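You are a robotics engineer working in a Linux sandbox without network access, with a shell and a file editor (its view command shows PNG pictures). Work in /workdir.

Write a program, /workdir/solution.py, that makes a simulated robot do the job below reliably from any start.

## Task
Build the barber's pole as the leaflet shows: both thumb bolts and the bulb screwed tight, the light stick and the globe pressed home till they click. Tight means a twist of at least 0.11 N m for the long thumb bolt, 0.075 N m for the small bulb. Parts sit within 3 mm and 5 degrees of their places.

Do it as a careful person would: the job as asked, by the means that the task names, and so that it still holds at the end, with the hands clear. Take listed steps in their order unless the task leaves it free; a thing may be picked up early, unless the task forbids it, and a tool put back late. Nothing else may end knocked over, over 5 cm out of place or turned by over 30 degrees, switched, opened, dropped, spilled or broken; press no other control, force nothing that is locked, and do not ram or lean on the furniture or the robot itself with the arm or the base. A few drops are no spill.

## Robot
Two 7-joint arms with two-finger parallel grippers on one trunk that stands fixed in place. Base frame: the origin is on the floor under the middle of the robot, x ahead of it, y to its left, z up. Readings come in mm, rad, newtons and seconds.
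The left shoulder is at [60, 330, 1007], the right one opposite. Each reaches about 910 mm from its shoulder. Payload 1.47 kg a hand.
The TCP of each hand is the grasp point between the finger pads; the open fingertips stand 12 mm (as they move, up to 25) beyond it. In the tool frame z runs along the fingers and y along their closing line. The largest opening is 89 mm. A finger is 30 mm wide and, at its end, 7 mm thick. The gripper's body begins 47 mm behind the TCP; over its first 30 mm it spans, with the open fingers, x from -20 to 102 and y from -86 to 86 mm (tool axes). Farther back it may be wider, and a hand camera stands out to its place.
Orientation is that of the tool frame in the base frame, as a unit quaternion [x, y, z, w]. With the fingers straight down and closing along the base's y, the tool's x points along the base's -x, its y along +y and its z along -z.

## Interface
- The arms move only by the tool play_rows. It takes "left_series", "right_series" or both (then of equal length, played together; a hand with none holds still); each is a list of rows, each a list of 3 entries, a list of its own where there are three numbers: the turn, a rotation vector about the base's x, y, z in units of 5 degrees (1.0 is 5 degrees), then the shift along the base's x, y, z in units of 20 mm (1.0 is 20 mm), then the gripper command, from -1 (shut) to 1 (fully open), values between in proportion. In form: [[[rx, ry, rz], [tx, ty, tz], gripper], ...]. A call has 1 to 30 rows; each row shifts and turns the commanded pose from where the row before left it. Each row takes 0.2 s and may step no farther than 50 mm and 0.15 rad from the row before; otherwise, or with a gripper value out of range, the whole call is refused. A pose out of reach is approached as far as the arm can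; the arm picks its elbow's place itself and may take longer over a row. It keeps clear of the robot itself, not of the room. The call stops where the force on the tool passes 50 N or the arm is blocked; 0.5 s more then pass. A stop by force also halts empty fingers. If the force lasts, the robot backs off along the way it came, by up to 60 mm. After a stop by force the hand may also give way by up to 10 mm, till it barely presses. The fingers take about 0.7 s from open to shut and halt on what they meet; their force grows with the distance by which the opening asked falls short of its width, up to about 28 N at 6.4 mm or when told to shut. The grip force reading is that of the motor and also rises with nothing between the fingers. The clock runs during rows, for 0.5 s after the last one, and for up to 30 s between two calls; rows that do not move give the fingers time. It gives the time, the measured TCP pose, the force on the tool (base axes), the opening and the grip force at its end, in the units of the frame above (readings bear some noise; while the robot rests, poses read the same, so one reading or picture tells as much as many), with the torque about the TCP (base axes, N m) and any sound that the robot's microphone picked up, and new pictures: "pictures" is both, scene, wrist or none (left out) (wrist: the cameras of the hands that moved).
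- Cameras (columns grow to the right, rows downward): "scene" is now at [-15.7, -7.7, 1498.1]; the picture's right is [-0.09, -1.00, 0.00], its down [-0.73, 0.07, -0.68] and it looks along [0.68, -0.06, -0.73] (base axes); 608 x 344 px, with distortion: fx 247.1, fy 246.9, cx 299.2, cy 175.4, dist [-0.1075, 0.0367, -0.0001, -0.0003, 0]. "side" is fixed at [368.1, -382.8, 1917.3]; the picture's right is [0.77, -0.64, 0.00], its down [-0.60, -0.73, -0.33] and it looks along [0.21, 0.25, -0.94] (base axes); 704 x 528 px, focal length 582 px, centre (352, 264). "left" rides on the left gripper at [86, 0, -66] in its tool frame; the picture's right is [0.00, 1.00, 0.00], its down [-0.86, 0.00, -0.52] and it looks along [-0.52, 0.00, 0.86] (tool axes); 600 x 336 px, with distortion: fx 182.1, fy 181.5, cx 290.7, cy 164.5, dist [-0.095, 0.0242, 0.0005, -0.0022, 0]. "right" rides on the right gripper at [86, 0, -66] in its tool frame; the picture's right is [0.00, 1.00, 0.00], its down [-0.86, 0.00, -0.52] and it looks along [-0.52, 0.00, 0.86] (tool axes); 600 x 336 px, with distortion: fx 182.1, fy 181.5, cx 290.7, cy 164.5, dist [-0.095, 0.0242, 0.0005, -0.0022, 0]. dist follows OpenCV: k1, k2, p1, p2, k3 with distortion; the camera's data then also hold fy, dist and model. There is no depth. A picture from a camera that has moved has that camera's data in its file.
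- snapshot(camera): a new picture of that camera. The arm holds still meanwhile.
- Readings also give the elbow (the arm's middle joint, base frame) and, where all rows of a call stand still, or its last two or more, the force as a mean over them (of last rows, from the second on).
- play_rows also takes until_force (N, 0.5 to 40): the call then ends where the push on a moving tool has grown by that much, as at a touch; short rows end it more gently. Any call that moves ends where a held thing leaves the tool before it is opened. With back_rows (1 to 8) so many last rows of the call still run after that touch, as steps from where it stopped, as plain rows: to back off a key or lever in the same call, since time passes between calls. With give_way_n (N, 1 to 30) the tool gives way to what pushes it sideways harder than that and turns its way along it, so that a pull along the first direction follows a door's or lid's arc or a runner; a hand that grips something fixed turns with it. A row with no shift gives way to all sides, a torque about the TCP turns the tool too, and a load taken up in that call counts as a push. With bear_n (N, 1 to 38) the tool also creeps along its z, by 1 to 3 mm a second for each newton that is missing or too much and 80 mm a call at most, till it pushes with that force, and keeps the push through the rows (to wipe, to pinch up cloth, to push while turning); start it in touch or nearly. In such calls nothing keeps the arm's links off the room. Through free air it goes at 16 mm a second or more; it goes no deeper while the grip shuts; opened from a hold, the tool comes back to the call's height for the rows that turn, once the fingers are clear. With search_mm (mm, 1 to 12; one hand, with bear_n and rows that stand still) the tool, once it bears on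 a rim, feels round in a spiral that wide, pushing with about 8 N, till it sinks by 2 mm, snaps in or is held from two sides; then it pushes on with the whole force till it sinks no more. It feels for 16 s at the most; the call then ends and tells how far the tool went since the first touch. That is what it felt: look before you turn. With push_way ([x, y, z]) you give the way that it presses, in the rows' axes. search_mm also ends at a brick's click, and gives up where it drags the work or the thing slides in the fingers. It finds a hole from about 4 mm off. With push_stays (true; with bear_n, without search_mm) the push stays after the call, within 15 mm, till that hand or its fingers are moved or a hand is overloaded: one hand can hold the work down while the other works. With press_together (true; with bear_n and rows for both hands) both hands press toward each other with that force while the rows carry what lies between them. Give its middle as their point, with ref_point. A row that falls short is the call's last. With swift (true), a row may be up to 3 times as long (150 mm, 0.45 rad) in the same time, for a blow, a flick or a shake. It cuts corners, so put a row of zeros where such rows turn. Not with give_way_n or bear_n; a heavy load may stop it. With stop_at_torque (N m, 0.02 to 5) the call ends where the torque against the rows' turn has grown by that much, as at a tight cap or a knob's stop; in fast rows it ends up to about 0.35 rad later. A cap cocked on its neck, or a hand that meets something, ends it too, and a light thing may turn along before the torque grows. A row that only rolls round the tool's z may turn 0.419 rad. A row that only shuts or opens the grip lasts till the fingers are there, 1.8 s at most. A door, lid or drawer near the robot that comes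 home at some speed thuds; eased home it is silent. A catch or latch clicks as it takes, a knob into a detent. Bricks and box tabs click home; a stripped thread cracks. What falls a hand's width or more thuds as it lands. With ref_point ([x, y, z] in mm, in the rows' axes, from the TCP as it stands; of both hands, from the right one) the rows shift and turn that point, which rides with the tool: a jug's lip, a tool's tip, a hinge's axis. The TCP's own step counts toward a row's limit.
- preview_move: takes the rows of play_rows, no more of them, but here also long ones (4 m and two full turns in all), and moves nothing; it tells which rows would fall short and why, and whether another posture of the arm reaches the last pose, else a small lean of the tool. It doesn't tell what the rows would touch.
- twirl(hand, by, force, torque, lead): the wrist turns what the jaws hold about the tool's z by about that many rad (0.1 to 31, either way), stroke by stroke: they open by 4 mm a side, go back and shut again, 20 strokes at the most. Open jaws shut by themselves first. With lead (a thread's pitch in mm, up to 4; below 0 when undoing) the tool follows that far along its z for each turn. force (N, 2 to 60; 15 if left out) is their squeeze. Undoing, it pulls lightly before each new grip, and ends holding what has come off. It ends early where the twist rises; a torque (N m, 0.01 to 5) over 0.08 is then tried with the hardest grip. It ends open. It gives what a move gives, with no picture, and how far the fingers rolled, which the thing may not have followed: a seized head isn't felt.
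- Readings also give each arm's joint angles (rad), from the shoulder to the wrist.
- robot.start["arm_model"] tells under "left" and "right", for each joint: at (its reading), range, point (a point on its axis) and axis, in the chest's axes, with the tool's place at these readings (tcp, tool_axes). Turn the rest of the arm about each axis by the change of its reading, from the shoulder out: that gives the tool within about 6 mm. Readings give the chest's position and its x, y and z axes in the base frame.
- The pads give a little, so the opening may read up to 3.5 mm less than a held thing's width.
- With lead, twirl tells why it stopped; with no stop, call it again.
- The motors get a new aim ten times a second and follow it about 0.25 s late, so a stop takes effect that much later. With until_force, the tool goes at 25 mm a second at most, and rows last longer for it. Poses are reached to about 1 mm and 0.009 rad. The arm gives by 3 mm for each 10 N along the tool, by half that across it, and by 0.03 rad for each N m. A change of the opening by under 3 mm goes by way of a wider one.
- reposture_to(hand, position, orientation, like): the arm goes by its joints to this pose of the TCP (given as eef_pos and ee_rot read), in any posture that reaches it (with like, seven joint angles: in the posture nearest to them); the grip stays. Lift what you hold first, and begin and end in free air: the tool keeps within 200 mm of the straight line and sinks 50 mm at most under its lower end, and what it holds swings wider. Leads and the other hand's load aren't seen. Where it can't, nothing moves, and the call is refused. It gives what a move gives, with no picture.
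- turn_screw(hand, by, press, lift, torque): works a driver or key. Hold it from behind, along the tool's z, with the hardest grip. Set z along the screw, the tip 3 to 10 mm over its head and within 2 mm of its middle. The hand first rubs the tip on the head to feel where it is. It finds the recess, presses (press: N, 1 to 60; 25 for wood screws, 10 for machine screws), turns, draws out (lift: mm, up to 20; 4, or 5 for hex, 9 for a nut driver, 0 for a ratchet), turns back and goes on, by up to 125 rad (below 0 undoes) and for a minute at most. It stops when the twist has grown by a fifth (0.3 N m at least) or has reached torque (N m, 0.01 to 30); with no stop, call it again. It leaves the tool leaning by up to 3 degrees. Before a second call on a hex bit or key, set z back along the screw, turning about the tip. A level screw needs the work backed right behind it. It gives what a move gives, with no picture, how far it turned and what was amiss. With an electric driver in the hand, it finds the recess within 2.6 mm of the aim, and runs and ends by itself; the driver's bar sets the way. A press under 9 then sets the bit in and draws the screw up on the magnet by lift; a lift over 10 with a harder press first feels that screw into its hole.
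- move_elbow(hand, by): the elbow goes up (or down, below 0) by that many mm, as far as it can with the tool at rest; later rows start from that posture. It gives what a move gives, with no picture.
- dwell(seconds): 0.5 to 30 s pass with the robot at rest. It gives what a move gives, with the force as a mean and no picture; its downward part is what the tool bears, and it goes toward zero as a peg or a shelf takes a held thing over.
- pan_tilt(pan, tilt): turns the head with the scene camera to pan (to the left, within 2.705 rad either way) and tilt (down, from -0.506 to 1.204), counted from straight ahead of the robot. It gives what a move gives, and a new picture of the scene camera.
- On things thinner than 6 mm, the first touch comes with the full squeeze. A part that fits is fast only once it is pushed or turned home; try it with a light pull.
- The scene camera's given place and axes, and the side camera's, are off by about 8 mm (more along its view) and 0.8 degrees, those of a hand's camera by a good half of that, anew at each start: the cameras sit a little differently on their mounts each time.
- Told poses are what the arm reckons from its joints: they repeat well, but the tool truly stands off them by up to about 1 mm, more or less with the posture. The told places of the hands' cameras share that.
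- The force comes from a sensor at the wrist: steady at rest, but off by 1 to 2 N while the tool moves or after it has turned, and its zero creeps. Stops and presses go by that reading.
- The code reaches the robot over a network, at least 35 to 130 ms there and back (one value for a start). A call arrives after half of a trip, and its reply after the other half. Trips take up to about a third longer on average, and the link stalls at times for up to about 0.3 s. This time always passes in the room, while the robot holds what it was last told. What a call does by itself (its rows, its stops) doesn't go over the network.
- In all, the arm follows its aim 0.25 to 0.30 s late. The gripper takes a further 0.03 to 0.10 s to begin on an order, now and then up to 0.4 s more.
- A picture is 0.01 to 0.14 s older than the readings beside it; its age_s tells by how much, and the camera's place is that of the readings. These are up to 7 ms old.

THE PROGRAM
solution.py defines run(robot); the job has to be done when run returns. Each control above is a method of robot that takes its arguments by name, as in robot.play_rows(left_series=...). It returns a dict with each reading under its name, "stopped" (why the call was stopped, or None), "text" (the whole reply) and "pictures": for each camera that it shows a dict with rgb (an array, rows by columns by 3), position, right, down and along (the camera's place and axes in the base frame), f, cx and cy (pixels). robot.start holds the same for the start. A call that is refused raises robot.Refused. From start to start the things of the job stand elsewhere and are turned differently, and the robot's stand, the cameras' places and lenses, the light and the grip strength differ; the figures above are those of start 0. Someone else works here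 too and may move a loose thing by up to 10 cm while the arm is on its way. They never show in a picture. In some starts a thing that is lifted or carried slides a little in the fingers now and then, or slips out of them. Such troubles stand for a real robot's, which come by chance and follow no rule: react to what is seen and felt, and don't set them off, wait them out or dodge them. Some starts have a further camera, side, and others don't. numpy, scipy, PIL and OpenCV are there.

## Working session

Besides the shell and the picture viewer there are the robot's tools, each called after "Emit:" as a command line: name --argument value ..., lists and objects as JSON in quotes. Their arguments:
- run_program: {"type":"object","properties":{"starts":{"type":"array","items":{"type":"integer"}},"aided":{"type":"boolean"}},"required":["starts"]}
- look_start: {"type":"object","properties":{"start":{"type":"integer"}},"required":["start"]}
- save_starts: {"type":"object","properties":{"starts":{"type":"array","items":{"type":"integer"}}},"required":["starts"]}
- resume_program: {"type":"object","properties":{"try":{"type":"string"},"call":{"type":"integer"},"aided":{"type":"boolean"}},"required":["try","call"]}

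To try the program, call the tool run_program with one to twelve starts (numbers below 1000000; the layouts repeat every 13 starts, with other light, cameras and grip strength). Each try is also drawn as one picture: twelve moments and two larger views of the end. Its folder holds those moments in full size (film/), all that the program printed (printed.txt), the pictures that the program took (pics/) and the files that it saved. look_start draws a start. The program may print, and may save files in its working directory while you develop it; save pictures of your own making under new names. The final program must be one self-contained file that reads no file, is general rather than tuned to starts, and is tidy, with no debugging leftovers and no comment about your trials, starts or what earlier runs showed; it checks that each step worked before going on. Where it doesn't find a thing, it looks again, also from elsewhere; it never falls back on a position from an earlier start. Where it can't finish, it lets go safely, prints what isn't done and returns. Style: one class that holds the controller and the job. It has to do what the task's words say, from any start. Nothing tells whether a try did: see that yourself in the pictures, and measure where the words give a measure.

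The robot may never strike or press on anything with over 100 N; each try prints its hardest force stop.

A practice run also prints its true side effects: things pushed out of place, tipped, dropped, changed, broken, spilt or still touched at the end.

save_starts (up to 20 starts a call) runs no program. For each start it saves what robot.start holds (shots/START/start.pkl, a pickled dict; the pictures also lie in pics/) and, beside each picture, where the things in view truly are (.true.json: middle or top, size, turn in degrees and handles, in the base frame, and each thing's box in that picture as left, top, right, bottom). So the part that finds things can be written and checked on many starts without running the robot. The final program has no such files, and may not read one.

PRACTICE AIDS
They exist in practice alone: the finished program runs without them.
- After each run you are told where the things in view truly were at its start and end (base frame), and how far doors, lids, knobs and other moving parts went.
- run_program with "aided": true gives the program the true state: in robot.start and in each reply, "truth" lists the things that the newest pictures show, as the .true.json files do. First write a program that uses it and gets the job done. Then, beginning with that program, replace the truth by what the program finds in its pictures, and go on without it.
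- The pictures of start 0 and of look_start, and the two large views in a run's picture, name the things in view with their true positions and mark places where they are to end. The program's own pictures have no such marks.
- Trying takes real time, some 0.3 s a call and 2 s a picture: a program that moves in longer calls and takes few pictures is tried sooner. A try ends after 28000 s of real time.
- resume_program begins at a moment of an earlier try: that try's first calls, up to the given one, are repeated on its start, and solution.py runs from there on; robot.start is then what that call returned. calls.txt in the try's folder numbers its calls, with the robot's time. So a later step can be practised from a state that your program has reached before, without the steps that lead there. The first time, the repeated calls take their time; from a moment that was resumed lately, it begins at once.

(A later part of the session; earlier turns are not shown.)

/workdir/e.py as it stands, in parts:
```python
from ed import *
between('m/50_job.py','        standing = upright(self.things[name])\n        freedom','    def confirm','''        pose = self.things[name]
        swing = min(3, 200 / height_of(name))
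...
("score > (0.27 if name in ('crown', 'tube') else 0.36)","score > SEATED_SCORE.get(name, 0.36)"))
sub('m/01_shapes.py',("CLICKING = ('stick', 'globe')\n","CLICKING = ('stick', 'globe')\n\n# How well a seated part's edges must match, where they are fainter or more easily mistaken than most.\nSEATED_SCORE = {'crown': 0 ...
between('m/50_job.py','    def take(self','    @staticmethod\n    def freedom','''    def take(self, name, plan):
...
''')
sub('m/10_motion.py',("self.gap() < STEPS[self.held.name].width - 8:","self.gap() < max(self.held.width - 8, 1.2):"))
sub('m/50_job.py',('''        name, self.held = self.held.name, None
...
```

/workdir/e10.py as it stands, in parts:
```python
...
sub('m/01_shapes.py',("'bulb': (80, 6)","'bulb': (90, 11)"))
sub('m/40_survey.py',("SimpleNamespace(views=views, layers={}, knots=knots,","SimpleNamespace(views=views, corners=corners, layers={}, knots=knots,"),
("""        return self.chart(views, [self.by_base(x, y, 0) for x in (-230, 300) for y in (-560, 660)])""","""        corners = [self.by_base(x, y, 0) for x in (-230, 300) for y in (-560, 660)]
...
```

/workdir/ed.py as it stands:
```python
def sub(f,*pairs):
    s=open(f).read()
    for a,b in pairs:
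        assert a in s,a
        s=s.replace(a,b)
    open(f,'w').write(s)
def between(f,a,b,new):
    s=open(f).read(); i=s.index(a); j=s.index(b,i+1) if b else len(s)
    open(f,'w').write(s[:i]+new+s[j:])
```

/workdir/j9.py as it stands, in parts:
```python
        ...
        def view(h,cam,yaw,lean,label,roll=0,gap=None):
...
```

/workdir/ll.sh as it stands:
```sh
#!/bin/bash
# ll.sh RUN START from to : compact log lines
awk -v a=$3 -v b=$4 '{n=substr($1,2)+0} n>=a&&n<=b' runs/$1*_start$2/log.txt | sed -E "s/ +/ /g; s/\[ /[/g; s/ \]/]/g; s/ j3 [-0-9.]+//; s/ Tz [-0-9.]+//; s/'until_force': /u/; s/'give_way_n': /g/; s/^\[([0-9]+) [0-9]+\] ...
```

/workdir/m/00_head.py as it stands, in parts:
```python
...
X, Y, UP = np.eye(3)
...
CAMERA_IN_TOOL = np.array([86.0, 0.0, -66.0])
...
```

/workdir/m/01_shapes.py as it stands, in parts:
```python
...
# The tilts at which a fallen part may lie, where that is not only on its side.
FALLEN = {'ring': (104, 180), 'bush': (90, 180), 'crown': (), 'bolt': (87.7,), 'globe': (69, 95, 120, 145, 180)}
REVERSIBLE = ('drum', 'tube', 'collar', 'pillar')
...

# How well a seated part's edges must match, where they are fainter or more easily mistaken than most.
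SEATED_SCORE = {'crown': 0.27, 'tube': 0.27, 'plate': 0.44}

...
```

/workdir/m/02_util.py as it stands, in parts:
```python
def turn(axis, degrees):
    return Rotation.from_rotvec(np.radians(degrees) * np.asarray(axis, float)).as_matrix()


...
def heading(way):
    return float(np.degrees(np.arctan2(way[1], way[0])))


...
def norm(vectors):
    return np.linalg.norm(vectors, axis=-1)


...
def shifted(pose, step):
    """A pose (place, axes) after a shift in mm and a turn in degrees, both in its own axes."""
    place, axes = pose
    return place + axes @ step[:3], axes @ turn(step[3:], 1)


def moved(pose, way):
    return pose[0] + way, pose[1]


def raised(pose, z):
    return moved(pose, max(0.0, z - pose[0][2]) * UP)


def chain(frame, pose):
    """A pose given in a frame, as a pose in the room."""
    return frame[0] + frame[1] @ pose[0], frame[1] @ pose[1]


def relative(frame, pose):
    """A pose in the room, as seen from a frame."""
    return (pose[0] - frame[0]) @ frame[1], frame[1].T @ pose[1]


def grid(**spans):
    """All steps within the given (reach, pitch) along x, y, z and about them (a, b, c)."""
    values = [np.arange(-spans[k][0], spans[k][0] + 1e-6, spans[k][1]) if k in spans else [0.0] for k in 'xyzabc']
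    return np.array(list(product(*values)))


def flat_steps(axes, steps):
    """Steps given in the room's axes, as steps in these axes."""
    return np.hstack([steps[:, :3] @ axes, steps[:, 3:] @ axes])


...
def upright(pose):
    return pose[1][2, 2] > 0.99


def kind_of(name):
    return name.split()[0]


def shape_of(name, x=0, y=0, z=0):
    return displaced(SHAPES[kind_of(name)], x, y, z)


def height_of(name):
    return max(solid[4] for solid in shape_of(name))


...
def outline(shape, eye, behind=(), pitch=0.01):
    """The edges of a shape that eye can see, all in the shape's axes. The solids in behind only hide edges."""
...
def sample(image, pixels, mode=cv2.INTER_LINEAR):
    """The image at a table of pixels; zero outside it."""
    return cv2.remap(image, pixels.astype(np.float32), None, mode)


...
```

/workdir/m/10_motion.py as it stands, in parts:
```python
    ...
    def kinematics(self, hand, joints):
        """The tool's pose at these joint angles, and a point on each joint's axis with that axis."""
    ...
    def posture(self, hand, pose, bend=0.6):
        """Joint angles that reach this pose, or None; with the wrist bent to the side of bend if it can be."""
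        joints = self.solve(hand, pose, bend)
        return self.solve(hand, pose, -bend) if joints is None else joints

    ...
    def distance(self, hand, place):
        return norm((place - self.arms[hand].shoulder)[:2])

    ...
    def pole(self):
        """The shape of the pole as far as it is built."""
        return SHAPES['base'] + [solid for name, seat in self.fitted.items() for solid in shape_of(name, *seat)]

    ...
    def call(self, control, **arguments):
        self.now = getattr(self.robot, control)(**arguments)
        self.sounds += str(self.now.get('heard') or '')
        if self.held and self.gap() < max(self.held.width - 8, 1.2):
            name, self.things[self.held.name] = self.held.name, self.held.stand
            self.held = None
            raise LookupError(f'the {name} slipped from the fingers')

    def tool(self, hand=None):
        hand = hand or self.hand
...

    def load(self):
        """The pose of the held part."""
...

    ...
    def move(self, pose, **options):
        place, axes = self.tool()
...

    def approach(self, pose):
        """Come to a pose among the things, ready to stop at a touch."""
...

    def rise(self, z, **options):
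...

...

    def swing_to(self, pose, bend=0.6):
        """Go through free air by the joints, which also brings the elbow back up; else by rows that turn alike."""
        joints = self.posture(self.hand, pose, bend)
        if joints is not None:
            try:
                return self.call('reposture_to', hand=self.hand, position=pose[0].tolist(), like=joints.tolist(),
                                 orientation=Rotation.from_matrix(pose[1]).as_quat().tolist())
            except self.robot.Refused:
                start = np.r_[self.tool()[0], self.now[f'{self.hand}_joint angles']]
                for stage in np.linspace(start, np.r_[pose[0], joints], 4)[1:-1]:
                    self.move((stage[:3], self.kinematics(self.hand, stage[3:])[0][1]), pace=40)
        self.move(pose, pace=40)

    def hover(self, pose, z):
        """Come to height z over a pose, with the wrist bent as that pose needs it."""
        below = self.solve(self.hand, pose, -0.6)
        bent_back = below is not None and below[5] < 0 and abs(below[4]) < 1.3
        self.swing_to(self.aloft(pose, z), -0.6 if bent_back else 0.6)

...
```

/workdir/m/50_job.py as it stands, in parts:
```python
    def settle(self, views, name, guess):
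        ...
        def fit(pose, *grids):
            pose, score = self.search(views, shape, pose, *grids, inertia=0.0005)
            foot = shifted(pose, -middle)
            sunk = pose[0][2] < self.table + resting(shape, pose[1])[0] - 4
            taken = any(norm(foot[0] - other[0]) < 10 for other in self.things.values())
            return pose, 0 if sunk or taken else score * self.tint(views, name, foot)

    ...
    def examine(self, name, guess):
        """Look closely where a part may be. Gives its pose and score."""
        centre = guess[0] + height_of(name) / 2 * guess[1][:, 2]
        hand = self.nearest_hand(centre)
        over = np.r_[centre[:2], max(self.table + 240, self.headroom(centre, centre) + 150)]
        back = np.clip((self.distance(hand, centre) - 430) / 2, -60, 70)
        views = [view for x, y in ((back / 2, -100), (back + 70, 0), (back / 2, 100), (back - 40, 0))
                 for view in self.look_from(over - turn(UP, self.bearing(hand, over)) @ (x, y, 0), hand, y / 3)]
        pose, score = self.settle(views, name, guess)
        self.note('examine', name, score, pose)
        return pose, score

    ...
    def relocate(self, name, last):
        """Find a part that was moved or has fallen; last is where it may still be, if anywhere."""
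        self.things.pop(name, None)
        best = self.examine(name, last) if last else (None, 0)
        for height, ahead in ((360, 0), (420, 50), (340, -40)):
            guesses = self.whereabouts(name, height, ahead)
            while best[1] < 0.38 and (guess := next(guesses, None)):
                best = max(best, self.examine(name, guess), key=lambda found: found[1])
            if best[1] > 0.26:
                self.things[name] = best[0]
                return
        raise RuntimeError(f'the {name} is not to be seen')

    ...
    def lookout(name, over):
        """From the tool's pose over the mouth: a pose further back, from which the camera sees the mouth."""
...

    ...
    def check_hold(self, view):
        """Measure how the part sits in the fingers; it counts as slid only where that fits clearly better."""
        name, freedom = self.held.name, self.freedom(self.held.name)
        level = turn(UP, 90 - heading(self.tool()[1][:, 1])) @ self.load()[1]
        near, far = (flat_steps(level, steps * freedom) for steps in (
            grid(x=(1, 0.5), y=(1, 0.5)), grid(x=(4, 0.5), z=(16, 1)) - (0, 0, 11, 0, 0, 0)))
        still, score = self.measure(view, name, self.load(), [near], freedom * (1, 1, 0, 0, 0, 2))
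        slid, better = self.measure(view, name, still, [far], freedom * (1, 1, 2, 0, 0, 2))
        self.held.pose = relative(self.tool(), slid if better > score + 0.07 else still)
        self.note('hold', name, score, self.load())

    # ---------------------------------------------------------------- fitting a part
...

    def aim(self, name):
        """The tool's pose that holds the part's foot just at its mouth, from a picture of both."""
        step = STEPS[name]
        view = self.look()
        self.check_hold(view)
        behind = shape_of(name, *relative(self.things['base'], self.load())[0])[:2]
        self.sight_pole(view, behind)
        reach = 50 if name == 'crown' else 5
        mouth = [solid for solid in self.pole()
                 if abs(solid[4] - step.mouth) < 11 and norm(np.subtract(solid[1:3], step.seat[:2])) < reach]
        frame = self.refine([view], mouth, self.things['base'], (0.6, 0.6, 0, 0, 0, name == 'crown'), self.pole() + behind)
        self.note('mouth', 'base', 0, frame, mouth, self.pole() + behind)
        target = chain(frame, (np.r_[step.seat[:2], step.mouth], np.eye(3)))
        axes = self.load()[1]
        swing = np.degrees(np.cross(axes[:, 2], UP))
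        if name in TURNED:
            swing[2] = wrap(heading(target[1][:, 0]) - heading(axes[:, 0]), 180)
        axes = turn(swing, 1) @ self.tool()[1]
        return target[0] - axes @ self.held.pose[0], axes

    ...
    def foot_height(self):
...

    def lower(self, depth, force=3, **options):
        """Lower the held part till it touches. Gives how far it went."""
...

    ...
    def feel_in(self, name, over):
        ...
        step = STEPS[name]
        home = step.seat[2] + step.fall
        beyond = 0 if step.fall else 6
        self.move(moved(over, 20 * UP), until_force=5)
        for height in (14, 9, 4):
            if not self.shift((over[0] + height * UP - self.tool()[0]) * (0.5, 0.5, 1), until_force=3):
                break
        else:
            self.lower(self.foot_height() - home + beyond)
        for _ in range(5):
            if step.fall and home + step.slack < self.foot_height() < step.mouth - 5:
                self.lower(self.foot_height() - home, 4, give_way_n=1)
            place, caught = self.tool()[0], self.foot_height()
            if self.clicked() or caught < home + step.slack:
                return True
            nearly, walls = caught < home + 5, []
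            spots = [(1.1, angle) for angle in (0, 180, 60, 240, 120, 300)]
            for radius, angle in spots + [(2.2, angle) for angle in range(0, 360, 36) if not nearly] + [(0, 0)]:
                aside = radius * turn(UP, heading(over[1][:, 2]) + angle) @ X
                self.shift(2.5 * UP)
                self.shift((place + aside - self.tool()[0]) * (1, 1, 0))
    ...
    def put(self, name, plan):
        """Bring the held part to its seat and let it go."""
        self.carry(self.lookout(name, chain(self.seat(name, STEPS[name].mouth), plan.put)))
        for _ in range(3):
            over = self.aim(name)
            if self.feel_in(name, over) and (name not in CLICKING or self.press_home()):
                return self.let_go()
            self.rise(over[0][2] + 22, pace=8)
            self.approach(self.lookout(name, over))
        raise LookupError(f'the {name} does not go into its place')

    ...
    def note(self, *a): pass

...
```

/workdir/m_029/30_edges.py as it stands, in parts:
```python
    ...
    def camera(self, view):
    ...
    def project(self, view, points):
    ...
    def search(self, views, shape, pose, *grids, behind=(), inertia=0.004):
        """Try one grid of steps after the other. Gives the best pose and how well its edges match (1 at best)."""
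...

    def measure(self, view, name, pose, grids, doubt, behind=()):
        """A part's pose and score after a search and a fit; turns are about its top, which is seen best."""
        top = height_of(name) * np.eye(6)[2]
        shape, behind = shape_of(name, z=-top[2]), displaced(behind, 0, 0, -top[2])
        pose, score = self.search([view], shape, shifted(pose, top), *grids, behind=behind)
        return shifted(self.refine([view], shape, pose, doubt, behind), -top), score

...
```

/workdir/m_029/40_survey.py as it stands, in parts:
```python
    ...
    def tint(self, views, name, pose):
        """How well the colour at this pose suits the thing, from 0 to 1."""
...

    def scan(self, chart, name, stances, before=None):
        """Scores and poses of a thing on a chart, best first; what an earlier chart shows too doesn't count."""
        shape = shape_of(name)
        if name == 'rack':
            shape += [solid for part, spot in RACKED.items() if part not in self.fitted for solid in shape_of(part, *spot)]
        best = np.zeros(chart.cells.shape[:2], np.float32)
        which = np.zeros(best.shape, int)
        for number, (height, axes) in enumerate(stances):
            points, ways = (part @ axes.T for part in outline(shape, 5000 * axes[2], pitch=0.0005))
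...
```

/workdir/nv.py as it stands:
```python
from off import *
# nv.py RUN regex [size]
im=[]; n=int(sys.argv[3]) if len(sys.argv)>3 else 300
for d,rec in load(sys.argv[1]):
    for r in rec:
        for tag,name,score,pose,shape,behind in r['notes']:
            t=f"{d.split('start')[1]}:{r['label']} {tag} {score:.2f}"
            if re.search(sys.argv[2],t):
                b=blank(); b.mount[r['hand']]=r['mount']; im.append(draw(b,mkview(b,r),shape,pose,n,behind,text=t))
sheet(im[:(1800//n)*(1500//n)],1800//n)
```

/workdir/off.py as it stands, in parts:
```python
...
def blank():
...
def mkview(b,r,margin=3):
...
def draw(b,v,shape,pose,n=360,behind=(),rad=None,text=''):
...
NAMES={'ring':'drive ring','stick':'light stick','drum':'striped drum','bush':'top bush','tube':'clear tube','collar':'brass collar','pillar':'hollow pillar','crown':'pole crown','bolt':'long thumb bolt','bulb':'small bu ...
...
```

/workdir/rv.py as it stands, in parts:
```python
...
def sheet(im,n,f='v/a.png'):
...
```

```bash
cd /workdir && du -sh runs; df -h . | tail -1; ls runs/*/rec.pkl | cut -c6-8 | uniq -c | tr '\n' ' '; cat > mkh.py <<'E'
from off import *
H=[]
for pat in('020','023','024','025','026','027','028','029','030','031','032','033','034'):
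  for d,rec in load(pat):
    prev=None
    for r in rec:
        for tag,name,score,pose,shape,behind in r['notes']:
            if tag!='hold': continue
            if score==0: prev=relative(r['pose'],pose),r['mount'].copy(); continue
            if prev is None: continue
            hp=moved(prev[0],(r['mount'][0]-prev[1][0])*Y); p=chain(r['pose'],hp); prev=None
            T=[t for t in r['truth'] if t['name']==NAMES[name.split()[0]]]
            if not T: continue
            t=min(T,key=lambda t:norm(np.array(t['centre'][:2])-p[0][:2])); e=np.r_[t['centre'][:2],t['foot_top_z'][0]]-p[0]
            if norm(e)>40: continue
            H.append(dict(id=d[5:8]+':'+d.split('start')[1]+':'+r['label'],name=name,hp=hp,e=e,tilt=t['tilt'],r={a:r[a] for a in('label','hand','pose','gap','pic','mount')}))
big=[h for h in H if h['e'][2]<-6.5]; rest=[h for h in H if h['e'][2]>=-6.5 and h['id']>='027']
pickle.dump(big+rest,open('hold.pkl','wb')); print(len(H),len(big),len(rest))
for h in big: print(h['id'],h['e'],h['tilt'])
E
python mkh.py
```

```text
7.2G	runs
/dev/vda        252G  9.9G   72G  13% /
     13 018       1 019       1 020       8 021       8 023       1 024       7 025       6 026       8 027       5 028       8 029       8 030 549 9 317
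025:56:344 bolt 1 [ -0.67  -0.33 -10.45] 0
027:82:166 stick [ -9.31   0.53 -21.03] 1
029:101:634 plate [  2.99  -0.26 -14.62] 0
029:101:837 plate [  0.46  -0.28 -14.52] 1
029:104:488 bolt 2 [ -1.83  -1.99 -19.7 ] 1
030:110:940 globe [ 1.07  4.4  -8.03] 14
030:110:1209 globe [  0.51  -3.36 -11.04] 17
030:113:304 tube [ -7.78   5.36 -14.2 ] 1
030:113:592 pillar 2 [ -0.44   1.61 -22.61] 0
```

```bash
cd /workdir && python - <<'E'
from ed import *
between('m/50_job.py',"        near, far = (flat_steps(level","        self.note('hold', name, score, self.load())","""        near, far = (flat_steps(level, steps * freedom) for steps in (
            grid(x=(1, 0.5), y=(1, 0.5)), grid(x=(8, 0.5), z=(16, 1)) + (6, 0, -12, 0, 0, 0)))
        still, score = self.measure(view, name, self.load(), [near], freedom * (1, 1, 0, 0, 0, 2))
        slid, better = self.measure(view, name, self.load(), [far, near], freedom * (1, 1, 2, 0, 0, 2), inertia=0.001)
        self.held.pose = relative(self.tool(), slid if better > score + 0.1 else still)
        self.dbg = score, better, still, slid
""")
sub('m/30_edges.py',("def measure(self, view, name, pose, grids, doubt, behind=()):","def measure(self, view, name, pose, grids, doubt, behind=(), **options):"),("*grids, behind=behind)\n        return shifted(self.refine","*grids, behind=behind, **options)\n        return shifted(self.refine"))
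E
sed -n '/def check_hold/,/fitting a part/p' m/50_job.py
cat > t29.py <<'E'
from off import *
H=pickle.load(open('hold.pkl','rb')); k=int(sys.argv[1])
for i,h in enumerate(H):
    if i%2!=k: continue
    r=h['r']; b=blank(); b.hand=r['hand']; b.mount[b.hand]=r['mount']; b.tool=lambda hand=None:r['pose']; b.held=SimpleNamespace(name=h['name'],pose=h['hp']); p=b.load()[0]
    b.check_hold(mkview(b,r)); s,bt,st,sl=b.dbg
    if i<9 or bt>s+.06 or s<.25: print(h['id'],f'{s:.2f} {bt:.2f} true',h['e'].round(1),'still',(st[0]-p).round(1),'slid',(sl[0]-p).round(1))
E
time (python t29.py 0 > o0 & python t29.py 1 > o1; wait); cat o0 o1 | sed -E 's/ +/ /g' | sort -k2,2 | cut -c1-120
```

```text
    def check_hold(self, view):
        """Measure how the part sits in the fingers; it counts as slid only where that fits clearly better."""
        name, freedom = self.held.name, self.freedom(self.held.name)
        level = turn(UP, 90 - heading(self.tool()[1][:, 1])) @ self.load()[1]
        near, far = (flat_steps(level, steps * freedom) for steps in (
            grid(x=(1, 0.5), y=(1, 0.5)), grid(x=(8, 0.5), z=(16, 1)) + (6, 0, -12, 0, 0, 0)))
        still, score = self.measure(view, name, self.load(), [near], freedom * (1, 1, 0, 0, 0, 2))
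        slid, better = self.measure(view, name, self.load(), [far, near], freedom * (1, 1, 2, 0, 0, 2), inertia=0.001)
        self.held.pose = relative(self.tool(), slid if better > score + 0.1 else still)
        self.dbg = score, better, still, slid
        self.note('hold', name, score, self.load())

    # ---------------------------------------------------------------- fitting a part
025:56:344 bolt 1 0.17 0.38 true [ -0.7 -0.3 -10.4] still [1.2 0.1 0. ] slid [ -0.3 -0.6 -11.4]
027:52:474 bolt 2 0.53 0.63 true [ 1.2 0.7 -0.3] still [1.6 0.5 0. ] slid [ 0.8 0.2 -1.9]
027:57:464 bolt 2 0.58 0.65 true [2.5 1.5 4.6] still [0. 0.2 0. ] slid [1. 0.7 3.5]
029:104:488 bolt 2 0.24 0.59 true [ -1.8 -2. -19.7] still [ 1.9 -0.9 -0. ] slid [ -2.8 -1.1 -20.8]
030:109:719 bolt 2 0.39 0.47 true [-1.7 0.3 -0.4] still [-1.6 -0.7 -0. ] slid [-0.7 -0.4 -1.5]
030:111:685 bolt 1 0.40 0.56 true [ 3.7 2.6 -5.4] still [-1.7 -0.4 -0. ] slid [ 0.5 0.2 -6. ]
030:114:1142 bolt 2 0.44 0.51 true [-0.4 -0.8 -0.5] still [-1.4 -1. -0. ] slid [-1.4 -1. -0. ]
030:115:709 bolt 2 0.36 0.47 true [ 1.2 -0.6 -6.1] still [-1.6 -0.1 -0. ] slid [-0.4 0.6 -6.1]
030:109:895 bulb 0.55 0.63 true [-1.5 0.4 5.9] still [-1. 1.1 0. ] slid [-2.1 1.5 6.9]
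030:110:777 bulb 0.25 0.41 true [3. 0.2 3.6] still [ 2.6 1.3 -0. ] slid [1.8 1. 0.8]
029:101:256 collar 0.76 0.84 true [-0.7 -0.2 -0.4] still [0.4 0. 0. ] slid [0.4 0.1 1.8]
030:110:261 collar 0.76 0.83 true [ 0.5 -0.2 -0.5] still [ 0.3 -0.2 -0. ] slid [ 0.2 -0.1 1.2]
030:111:417 collar 0.70 0.78 true [ 0.3 0.6 -0.5] still [0.6 0.3 0. ] slid [0.5 0.4 1.4]
030:113:537 collar 0.75 0.81 true [-1.1 1.1 0.3] still [-1. 0.7 -0. ] slid [-1.1 0.8 0.9]
028:62:404 drum 0.57 0.72 true [ 0.1 -0.1 1.9] still [ 0. -0.4 0. ] slid [-1.3 0.4 2.3]
029:103:177 drum 0.42 0.60 true [-2. 1.3 -3.4] still [-1.2 -0.1 -0. ] slid [-3.2 2.4 -3.4]
027:52:613 globe 0.63 0.76 true [0.6 1. 0.1] still [ 1.1 1.2 -0. ] slid [ 1.1 1.1 -0.3]
027:59:537 globe 0.62 0.70 true [-0.4 0.8 0.3] still [-0.5 -0.1 -0. ] slid [-0.8 -0.2 -0.9]
029:100:540 globe 0.70 0.79 true [-1.6 -1.5 0.5] still [-0.9 -1.4 0. ] slid [-0.8 -1.4 0.2]
029:104:625 globe 0.68 0.75 true [-0.4 -0.5 -0.9] still [ 0.1 -1.4 0. ] slid [ -1.5 -1.9 -12. ]
029:105:561 globe 0.58 0.76 true [ 0.3 -0.4 -0.5] still [0. 1.2 0. ] slid [-0.3 0.4 -1.9]
030:110:1209 globe 0.33 0.66 true [ 0.5 -3.4 -11. ] still [1.1 1.8 0. ] slid [-2. -1.2 -1.6]
030:110:940 globe 0.49 0.64 true [ 1.1 4.4 -8. ] still [ 0.4 0.9 -0. ] slid [ 1.9 1. -1.6]
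030:115:1074 globe 0.48 0.62 true [-0.8 0.7 -1.3] still [ 0.1 -0.5 0. ] slid [-2.6 1.5 -4.5]
027:52:396 pillar 2 0.31 0.38 true [-1.5 1.9 1.3] still [0.4 1.7 0. ] slid [-0.4 3.7 1.6]
029:105:320 pillar 2 0.32 0.40 true [ 1.5 -2.2 0.2] still [ 1.7 -0.6 0. ] slid [ 0.8 -14.4 -16.1]
030:113:592 pillar 2 0.23 0.43 true [ -0.4 1.6 -22.6] still [0.4 1.1 0. ] slid [ 0. 2.7 -20. ]
029:101:634 plate 0.33 0.33 true [ 3. -0.3 -14.6] still [-1.1 0. -0. ] slid [-1.1 0. -0. ]
029:101:837 plate 0.48 0.48 true [ 0.5 -0.3 -14.5] still [-0.3 0. -0. ] slid [-0.3 0. -0. ]
029:106:567 plate 0.22 0.22 true [12.5 -0.8 -0.5] still [ 0.1 -0. -0. ] slid [ 0.1 -0. -0. ]
027:52:118 ring 0.25 0.55 true [-1. 1.6 2.3] still [ 1.8 -0.3 -0. ] slid [-1.7 1.7 2.1]
030:111:115 ring 0.21 0.47 true [-3.5 1.5 -1.2] still [2.3 0.8 0. ] slid [-2.7 0.8 -0. ]
027:69:163 stick 0.15 0.35 true [ 1.4 -1.3 1.9] still [ 1. 0.8 -0. ] slid [-14.3 3.1 -30.2]
027:82:166 stick 0.17 0.31 true [ -9.3 0.5 -21. ] still [-1. -1.8 -0. ] slid [-15.4 4.1 -7. ]
029:103:230 tube 0.36 0.51 true [ 0.4 -0.6 -2.1] still [ 1. -0.5 -0. ] slid [ 1. -0.4 -2. ]
030:110:234 tube 0.50 0.57 true [0. 0.8 0.3] still [-0. 0. -0.] slid [ 0.1 -0.2 1.4]
030:113:304 tube 0.08 0.48 true [ -7.8 5.4 -14.2] still [ 0.7 -1.3 0. ] slid [ -6.8 4.3 -12.9]
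real	0m19.652s
user	0m34.754s
sys	0m3.471s
```

```bash
cd /workdir && python nv.py 027 '(69:1[56]\d|82:1[5-9]\d) stick hold' 400
```

```text
(no output)
```

View /workdir/v/a.png

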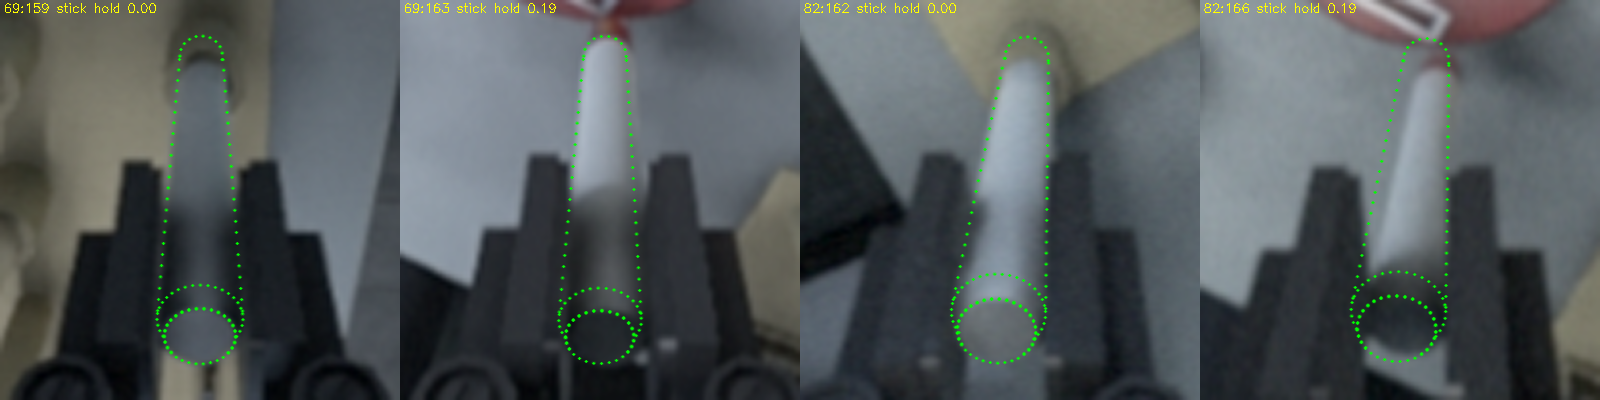

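```bash
cd /workdir && bash ll.sh 029 107 348 357; bash ll.sh 029 103 289 294; bash ll.sh 030 114 322 327; bash ll.sh 027 82 166 173; grep -A3 -m1 "the stick does" runs/027_start82/printed.txt | cut -c1-100
```

```text
348 r {u3} [698.9 -35.2 949] F [0.1 -0.5 -0.3] gap 13.6 28.1 foot [0.1 -44.4 67.1] T[-1.1 -0.2 0] t0 
349 r {u3} [699.1 -35.3 945] F [-0.6 0 2.1] gap 13.6 28.1 foot [0.4 -44.6 63.1] T[-1.3 -0 0] t0 
350 r {u3} [699 -35.4 944.9] F [-0.2 -0.5 0.9] gap 13.6 28.4 foot [0.6 -44.3 63] T[-1.6 -0.3 -0.9] t0 STOP
351 r [699 -35 946.6] F [0 -0.1 -0.4] gap 13.6 28.4 foot [0.6 -43.9 64.7] T[-1.6 -0.7 -0.6] t0 
352 r [699.1 -34.4 948.1] F [0.2 0 -0.2] gap 13.6 27.3 foot [0.9 -43.1 66.2] T[-1.9 -0.5 -0.1] t0 
353 r {u3} [699.4 -34.6 945.1] F [0.1 -0.3 0.4] gap 13.6 27.4 foot [1 -43.5 63.2] T[-2 -1.1 -0.1] t0 STOP
354 r [699.2 -34.4 947.3] F [0.1 -0.2 -0.4] gap 13.6 27.8 foot [0.8 -43.3 65.4] T[-1.8 -1.3 -0.3] t0 
355 r [699.1 -37 947.1] F [0.4 0.4 -0.5] gap 13.6 28.0 foot [0.8 -45.9 65.2] T[-1.7 -0.7 -0.1] t0 
356 r {u3} [699.1 -36.5 925.4] F [0.3 -0.1 0.2] gap 13.6 28.0 foot [1.2 -45.4 43.5] T[-2.1 -1.2 -0.4] t0 STOP
357 r [699.2 -36.6 925.4] F [-0.2 -0.3 0.3] gap 17.5 0.1 
289 r {u3} [696.9 3.6 943.4] F [-0.1 -0.1 -0.4] gap 13.7 25.2 foot [0.4 44.6 62.4] T[0.4 -0.1 -0.3] t0 
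290 r {u3} [696.9 4.7 942.2] F [0.3 0.2 0.6] gap 13.7 25.6 foot [1 45.7 61.3] T[-0.2 -0.2 -0.1] t1 STOP
291 r [696.9 4.4 944.4] F [0 -0.2 -0.4] gap 13.7 25.3 foot [1 45.6 63.5] T[-0.2 -0.2 -0.3] t1 
292 r [697.7 4.4 944.2] F [0 0.2 -0.3] gap 13.7 26.2 foot [1.8 45.3 63.3] T[0 0.1 -0.1] t1 
293 r {u3} [697.6 4.6 925.1] F [0.1 0.2 0.4] gap 13.7 26.0 foot [1.4 45.6 44.2] T[-0.6 -0.1 -0] t0 STOP
294 r [697.6 4.6 924.9] F [-0.1 -0.2 -0.1] gap 17.5 0.0 
322 r {u3} [697.2 54.2 944] F [0 0.1 -0.2] gap 14.0 24.5 foot [0.3 43.8 62.7] T[-0.3 0.5 0.2] t0 
323 r {u3} [697.3 54.7 942.4] F [-0.2 0 0.7] gap 14.0 23.8 foot [1.1 44.6 61.1] T[-0.1 -0.3 -0.2] t0 STOP
324 r [697.3 54.9 944.7] F [0 0.1 0] gap 14.0 24.4 foot [-0.5 44.5 63.4] T[0.5 -0.1 -0.5] t1 
325 r [698.5 54.8 945.4] F [0.2 0.1 -0.5] gap 14.0 23.3 foot [0.7 44.7 64.1] T[0.3 -0.4 -0.2] t0 
326 r {u3} [698.1 54.7 925.2] F [0 0.5 0.4] gap 14.0 23.8 foot [0.3 44.6 43.9] T[0.7 -0.3 0] t1 STOP
327 r [698.1 54.6 925] F [0.1 -0.1 0] gap 18.0 0.2 
166 hold stick 0.19 [483.7 -436.2 817] tilt [-0.1 -0.3] yaw -75.4 T[-7.7 0.2 -13] t1
166 pole base 0.63 [535.9 -451.8 741] tilt [0 0] yaw -45.1 T[2.1 -0.2 -1] t0
166 mouth base 0.00 [535.6 -452.5 741] tilt [0 0] yaw -45.1 T[2.4 0.5 -1] t0
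167 r {u5} [535.4 -452.4 957] F [-0.1 0 -0.2] gap 13.6 28.1 foot [1 -0.2 83.5] T[-8.5 0.8 -13.5] t2 
168 r {u3} [535.2 -452.6 950.2] F [0.3 -0.3 -0.2] gap 13.6 27.5 foot [0.8 -0.6 76.7] T[-8.1 1 -13.7] t2 
169 r {u3} [535.6 -452.6 949.4] F [-0.3 0.1 -0.1] gap 13.6 28.5 foot [1.1 -0.3 75.9] T[-8.5 1 -13.9] t2 STOP
170 r [535.2 -452.6 951.5] F [-0.2 -0.1 0.3] gap 13.6 27.8 foot [0.8 -0.6 78] T[-8.1 1 -14] t2 
171 r [536.3 -453.1 951.5] F [0 0 -0.2] gap 13.6 28.4 foot [1.9 -0.1 78] T[-8.2 0.5 -14] t2 
172 r {u3} [536.7 -453.3 949.5] F [-0.2 0.1 0.1] gap 13.6 27.7 foot [2.3 -0 76] T[-8.6 0.7 -14] t2 STOP
173 r [536.4 -453 951.2] F [0.1 0.1 -0.3] gap 13.6 27.7 foot [1.9 -0 77.7] T[-8.3 0.4 -13.7] t2 
the stick does not go into its place
Stopped: there is no way to take the stick. Not done: fit the stick, fit the drum, fit the bush, fit
end {'ring': 15, 'stick': 50}
```

```bash
cd /workdir && python - <<'E'
from ed import *
f='m/50_job.py'
between(f,"    def check_hold(self, view):","        self.note('hold', name, score, self.load())",'''    def check_hold(self, view, touched):
        """Measure how the part sits in the fingers: it may have slid on its way, or tipped once it has touched the pole."""
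        name, freedom = self.held.name, self.freedom(self.held.name)
        tips = touched and height_of(name) > 100
        level = turn(UP, 90 - heading(self.tool()[1][:, 1])) @ self.load()[1]
        near, far = (flat_steps(level, steps * (freedom + (0, 0, 0, tips, tips, 0))) for steps in (
            grid(x=(1, 0.5), y=(1, 0.5)),
            grid(x=(5, 0.5), a=(6, 1.5), b=(3, 1)) if touched else grid(x=(7, 0.5), z=(16, 1)) + (5, 0, -12, 0, 0, 0)))
        still, score = self.measure(view, name, self.load(), [near], freedom * (1, 1, 0, 0, 0, 2))
        slid, better = self.measure(view, name, self.load(), [far, near], freedom * (1, 1, 2 - 2 * touched, 0, 0, 2), inertia=0.001)
        self.held.pose = relative(self.tool(), slid if better > max(score + 0.1, 0.36) else still)
        self.dbg = score, better, still, slid
''')
sub(f,("""    # ---------------------------------------------------------------- fitting a part
""",'''    def correct_hold(self, sag):
        """The part hangs lower than it seemed to, so it is farther along the camera's line of sight."""
        place, axes = self.held.pose
        sight = place + height_of(self.held.name) * axes[:, 2] - CAMERA_IN_TOOL
        self.held.pose = place - sight * sag / (sight @ axes[:, 2]), axes

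    # ---------------------------------------------------------------- fitting a part
'''),
("def aim(self, name):","def aim(self, name, touched):"),("self.check_hold(view)","self.check_hold(view, touched)"),
("""            self.lower(self.foot_height() - home + beyond)
        for _ in range(5):""","""            self.lower(self.foot_height() - home + beyond)
        if self.foot_height() > step.mouth + 6.5:
            self.correct_hold(self.foot_height() - step.mouth)
            return False
        for _ in range(5):"""),
("""        for _ in range(3):
            over = self.aim(name)""","""        for attempt in range(3):
            over = self.aim(name, attempt > 0)"""),
("""            self.rise(over[0][2] + 22, pace=8)
            self.approach(self.lookout(name, over))""","""            over = raised(over, self.tool()[0][2])
            self.rise(over[0][2] + 22, pace=8)
            self.approach(self.lookout(name, over))"""),
("back = np.clip((self.distance(hand, centre) - 430) / 2, -60, 70)","back = np.interp(self.distance(hand, centre), (230, 430, 570), (-220, 0, 70))"),
("while best[1] < 0.38 and","while best[1] < FOUND_SCORE.get(name, 0.38) and"),
("score * self.tint(views, name, foot)","score * self.tint(views, name, foot) * self.lettered(views, name, foot)"),
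)
sub('m/01_shapes.py',("'bolt': (87.7,), 'globe': (69, 95, 120, 145, 180)}","'bolt': (87.4,), 'globe': (81.5, 102, 122.5, 144, 161, 180)}"),
("""# How well a seated part's edges must match, where they are fainter or more easily mistaken than most.
""","""# How well the edges of a lost or a seated part must match, where they are fainter or more easily mistaken than most.
FOUND_SCORE = {'bulb': 0.32, 'plate': 0.58}
"""))
sub('m/40_survey.py',("    def scan(self, chart,",'''    def lettered(self, views, name, pose):
        """Less than 1 for a lying plate that would have its letters in the lower half."""
        if name != 'plate' or upright(pose):
            return 1.0
        rows = pose[0] + np.array([np.linspace((0, -18, z), (0, 18, z), 19) for z in (9, 11, 13, 21, 23, 25)]) @ pose[1].T
        busy = sum(norm(sample(view.grain, self.project(view, rows))).sum(1) for view in views)
        return 1.0 if busy[3:].sum() > busy[:3].sum() else 0.8

    def scan(self, chart,'''))
between('m/10_motion.py',"    def swing_to(self","    def hover(self",'''    def reposture(self, pose, joints):
        """Go to a pose by the joints. Tells whether the arm found a way."""
        with suppress(self.robot.Refused):
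            self.call('reposture_to', hand=self.hand, position=pose[0].tolist(), like=joints.tolist(),
                      orientation=Rotation.from_matrix(pose[1]).as_quat().tolist())
            return True
        return False

    def swing_to(self, pose, bend=0.6):
        """Go through free air by the joints, which also brings the elbow back up; in stages or by rows if need be."""
        joints = self.posture(self.hand, pose, bend)
        if joints is None:
            self.move(pose, pace=40)
        elif not self.reposture(pose, joints):
            start = np.r_[self.tool()[0], self.now[f'{self.hand}_joint angles']]
            stages = [((stage[:3], self.kinematics(self.hand, stage[3:])[0][1]), stage[3:])
                      for stage in np.linspace(start, np.r_[pose[0], joints], 5)[1:-1]]
            for stage, like in [*stages, (pose, joints)]:
                if not self.reposture(stage, like):
                    self.move(stage, pace=40)

''')
E
sed -i 's/b.check_hold(mkview(b,r))/b.check_hold(mkview(b,r),len(sys.argv)>2)/; s/p=b.load()\[0\]$/p=b.load()[0]\n    if len(sys.argv)>2 and i<9: b.check_hold(mkview(b,r),False); d=b.load()[0][2]-p[2]-h["e"][2]; d>6.5 and b.correct_hold(d)/; s/bt>s+.06 or s<.25/bt>max(s+.1,.36)/; s/(sl\[0\]-p).round(1))/(sl[0]-p).round(1),np.degrees(sl[1][:2,2]).round())/' t29.py
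for a in "" 1; do (python t29.py 0 $a > o0 & python t29.py 1 $a > o1; wait); cat o0 o1 | sed -E 's/ +/ /g' | sort -k2,2 | grep -v 'globe\|plate' | cut -c1-120; echo; done
```

```text
025:56:344 bolt 1 0.17 0.38 true [ -0.7 -0.3 -10.4] still [1.2 0.1 0. ] slid [ -0.3 -0.6 -11.4] [-0. -0.]
029:104:488 bolt 2 0.24 0.59 true [ -1.8 -2. -19.7] still [ 1.9 -0.9 -0. ] slid [ -2.8 -1.1 -20.8] [ 0. -0.]
030:111:685 bolt 1 0.40 0.56 true [ 3.7 2.6 -5.4] still [-1.7 -0.4 -0. ] slid [ 0.5 0.2 -6. ] [-0. 0.]
030:115:709 bolt 2 0.36 0.47 true [ 1.2 -0.6 -6.1] still [-1.6 -0.1 -0. ] slid [-0.4 0.6 -6.1] [-0. -0.]
030:110:777 bulb 0.25 0.41 true [3. 0.2 3.6] still [ 2.6 1.3 -0. ] slid [1.8 1. 0.8] [1. 0.]
028:62:404 drum 0.57 0.72 true [ 0.1 -0.1 1.9] still [ 0. -0.4 0. ] slid [-1.3 0.4 2.3] [ 0. -0.]
029:103:177 drum 0.42 0.60 true [-2. 1.3 -3.4] still [-1.2 -0.1 -0. ] slid [-3.2 2.4 -3.4] [-0. 0.]
030:113:592 pillar 2 0.23 0.43 true [ -0.4 1.6 -22.6] still [0.4 1.1 0. ] slid [ 0. 2.7 -20. ] [-0. -0.]
027:52:118 ring 0.25 0.55 true [-1. 1.6 2.3] still [ 1.8 -0.3 -0. ] slid [-1.7 1.7 2.1] [0. 0.]
030:111:115 ring 0.21 0.47 true [-3.5 1.5 -1.2] still [2.3 0.8 0. ] slid [-2.7 0.8 -0. ] [-0. -0.]
027:82:166 stick 0.17 0.29 true [ -9.3 0.5 -21. ] still [-1. -1.8 -0. ] slid [-12.1 3.4 -16.5] [-0. -0.]
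029:103:230 tube 0.36 0.51 true [ 0.4 -0.6 -2.1] still [ 1. -0.5 -0. ] slid [ 1. -0.4 -2. ] [ 0. -0.]
030:113:304 tube 0.08 0.48 true [ -7.8 5.4 -14.2] still [ 0.7 -1.3 0. ] slid [ -6.8 4.3 -12.9] [ 0. -0.]

025:56:344 bolt 1 0.39 0.39 true [ -0.7 -0.3 -10.4] still [ -0.4 -0.6 -11.4] slid [ -0.4 -0.6 -11.4] [-0. -0.]
029:104:488 bolt 2 0.60 0.64 true [ -1.8 -2. -19.7] still [ -2.8 -1.1 -20.8] slid [ 1.6 -4.2 -20.7] [-1. 1.]
030:111:685 bolt 1 0.40 0.52 true [ 3.7 2.6 -5.4] still [-1.7 -0.4 -0. ] slid [3.8 1.6 0.1] [-2. -1.]
030:110:777 bulb 0.25 0.41 true [3. 0.2 3.6] still [ 2.6 1.3 -0. ] slid [2.6 1.3 0. ] [1. 0.]
029:103:177 drum 0.42 0.53 true [-2. 1.3 -3.4] still [-1.2 -0.1 -0. ] slid [-7.8 1.5 0.1] [2. 0.]
030:113:592 pillar 2 0.43 0.43 true [ -0.4 1.6 -22.6] still [ 0. 2.7 -20. ] slid [ 0. 2.7 -20. ] [-0. -0.]
027:52:118 ring 0.25 0.53 true [-1. 1.6 2.3] still [ 1.8 -0.3 -0. ] slid [-2.3 2.3 -0. ] [0. 0.]
030:111:115 ring 0.21 0.47 true [-3.5 1.5 -1.2] still [2.3 0.8 0. ] slid [-2.6 0.7 -0. ] [-0. -0.]
027:82:166 stick 0.26 0.28 true [ -9.3 0.5 -21. ] still [-16.5 3.2 -21. ] slid [-16. 6.6 -20.9] [-0. -2.]
030:113:304 tube 0.48 0.50 true [ -7.8 5.4 -14.2] still [ -6.8 4.3 -12.9] slid [ -8.9 5.6 -12.9] [ 1. -1.]
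```

```bash
cd /workdir && cat > t30.py <<'E'
from off import *
import collections
H=pickle.load(open('hold.pkl','rb')); R=collections.defaultdict(list); im=[]
for i,h in enumerate(H):
    n=kind_of(h['name'])
    if n not in('stick','pillar','bolt'): continue
    r=h['r']; b=blank(); b.hand=r['hand']; b.mount[b.hand]=r['mount']; p=chain(r['pose'],h['hp']); p=moved(p,h['e'][2]*UP); v=mkview(b,r)
    level=turn(UP,90-heading(r['pose'][1][:,1])); sh=[('rod',0,0,0,14,shape_of(n)[0][5],0)]
    pts,ways=outline(sh,(b.camera(v)[0]-p[0])@p[1],shape_of(n),0.003); k=pts[:,2]<13.9
    b.visible=lambda *a:(pts[k],ways[k],1)
    if k.sum()<3: continue
    q,s=b.search([v],sh,p,flat_steps(level@p[1],grid(x=(14,.5),y=(8,.5))),inertia=.01); d=level@(q[0]-p[0]-h['e']*(1,1,0))
    R[n].append((*d[:2],s))
    if i<9: print(h['id'],d,s)
    if norm(d)>3.5 or i<9: im.append(draw(b,v,sh,q,200,rad=30,text=f"{h['id']} {d[0]:.0f}"))
for n,a in R.items(): a=np.array(a); print(n,len(a),np.percentile(a,[5,25,50,75,95],axis=0).T.round(1))
sheet(im[:27],9)
E
python t30.py
```

```text
025:56:344 bolt 1 [5.27 1.86 0.  ] 0.46730653416458984
027:82:166 stick [ 4.88 -0.44  0.  ] 0.40409727674023677
029:104:488 bolt 2 [-0.9   2.26  0.  ] 0.649824334808838
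030:113:592 pillar 2 [-0.39 -0.05  0.  ] 0.4643115598853133
bolt 42 [[-5.3 -0.1  2.   4.8  9.5]
 [-4.2  0.3  0.9  1.8  7.2]
 [ 0.3  0.4  0.5  0.7  0.7]]
stick 26 [[-6.1  1.8  3.1  4.4  5.9]
 [-4.  -1.4 -0.6 -0.2  0.6]
 [ 0.4  0.5  0.6  0.6  0.7]]
pillar 50 [[-8.7 -1.3 -0.3  0.9  2.5]
 [-3.4 -0.1  0.7  1.7  4.9]
 [ 0.4  0.5  0.6  0.6  0.7]]
```

View /workdir/v/a.png

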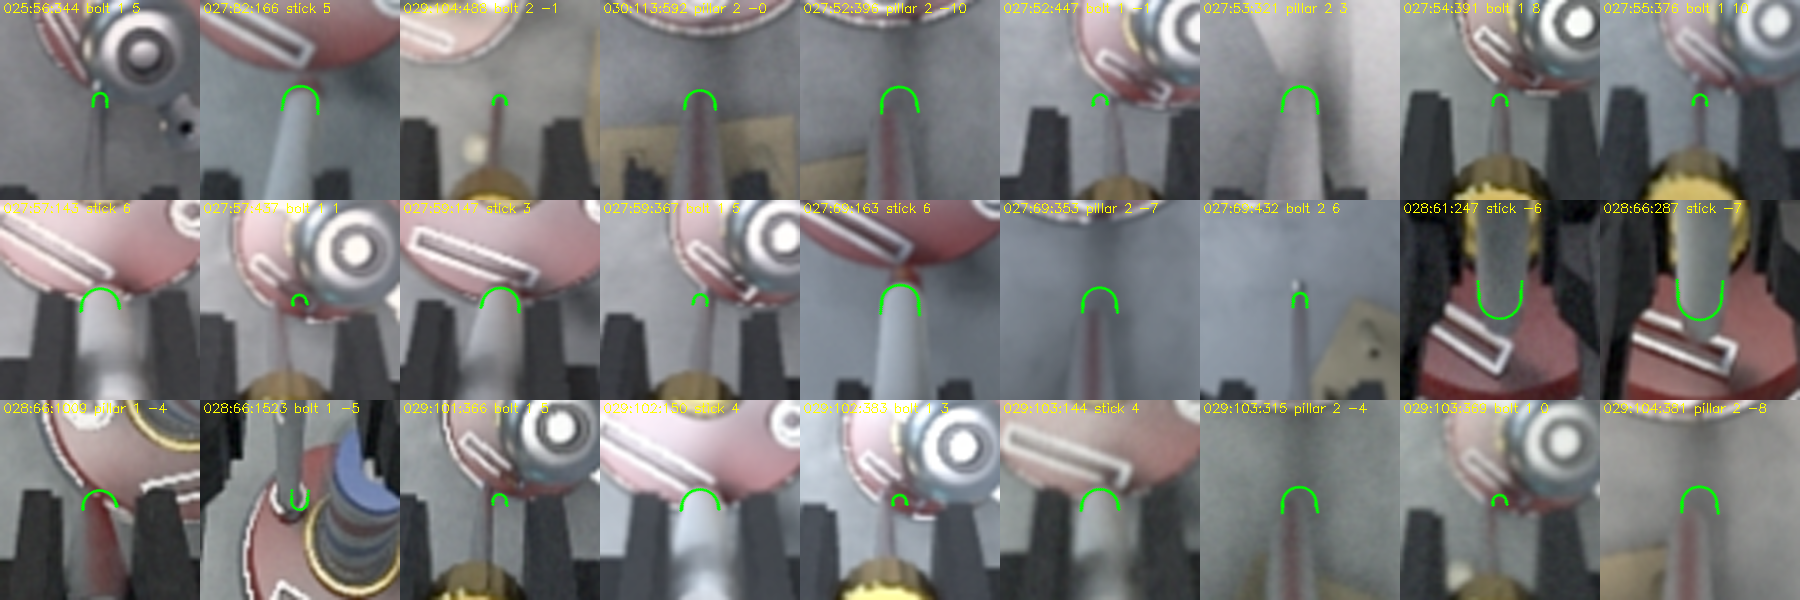

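```bash
cd /workdir && python - <<'E'
from off import *
im=[]
for run,pat in(('030_start111','(199|20\d|21\d) stick'),('028_start61','2[34]\d stick')):
  for r in pickle.load(open(f'runs/{run}/rec.pkl','rb')):
    if re.match(pat,r['label']):
      for tag,name,score,pose,shape,behind in r['notes']:
        if tag in('sight','hold'):
            b=blank(); b.mount[r['hand']]=r['mount']; im.append(draw(b,mkview(b,r),[('rod',0,0,16,40,6.9,0),('rod',0,0,0,16,5,0)],pose,300,text=r['label']))
sheet(im[:10],5)
E
```

```text
<stdin>:3: SyntaxWarning: invalid escape sequence '\d'
<stdin>:3: SyntaxWarning: invalid escape sequence '\d'
```

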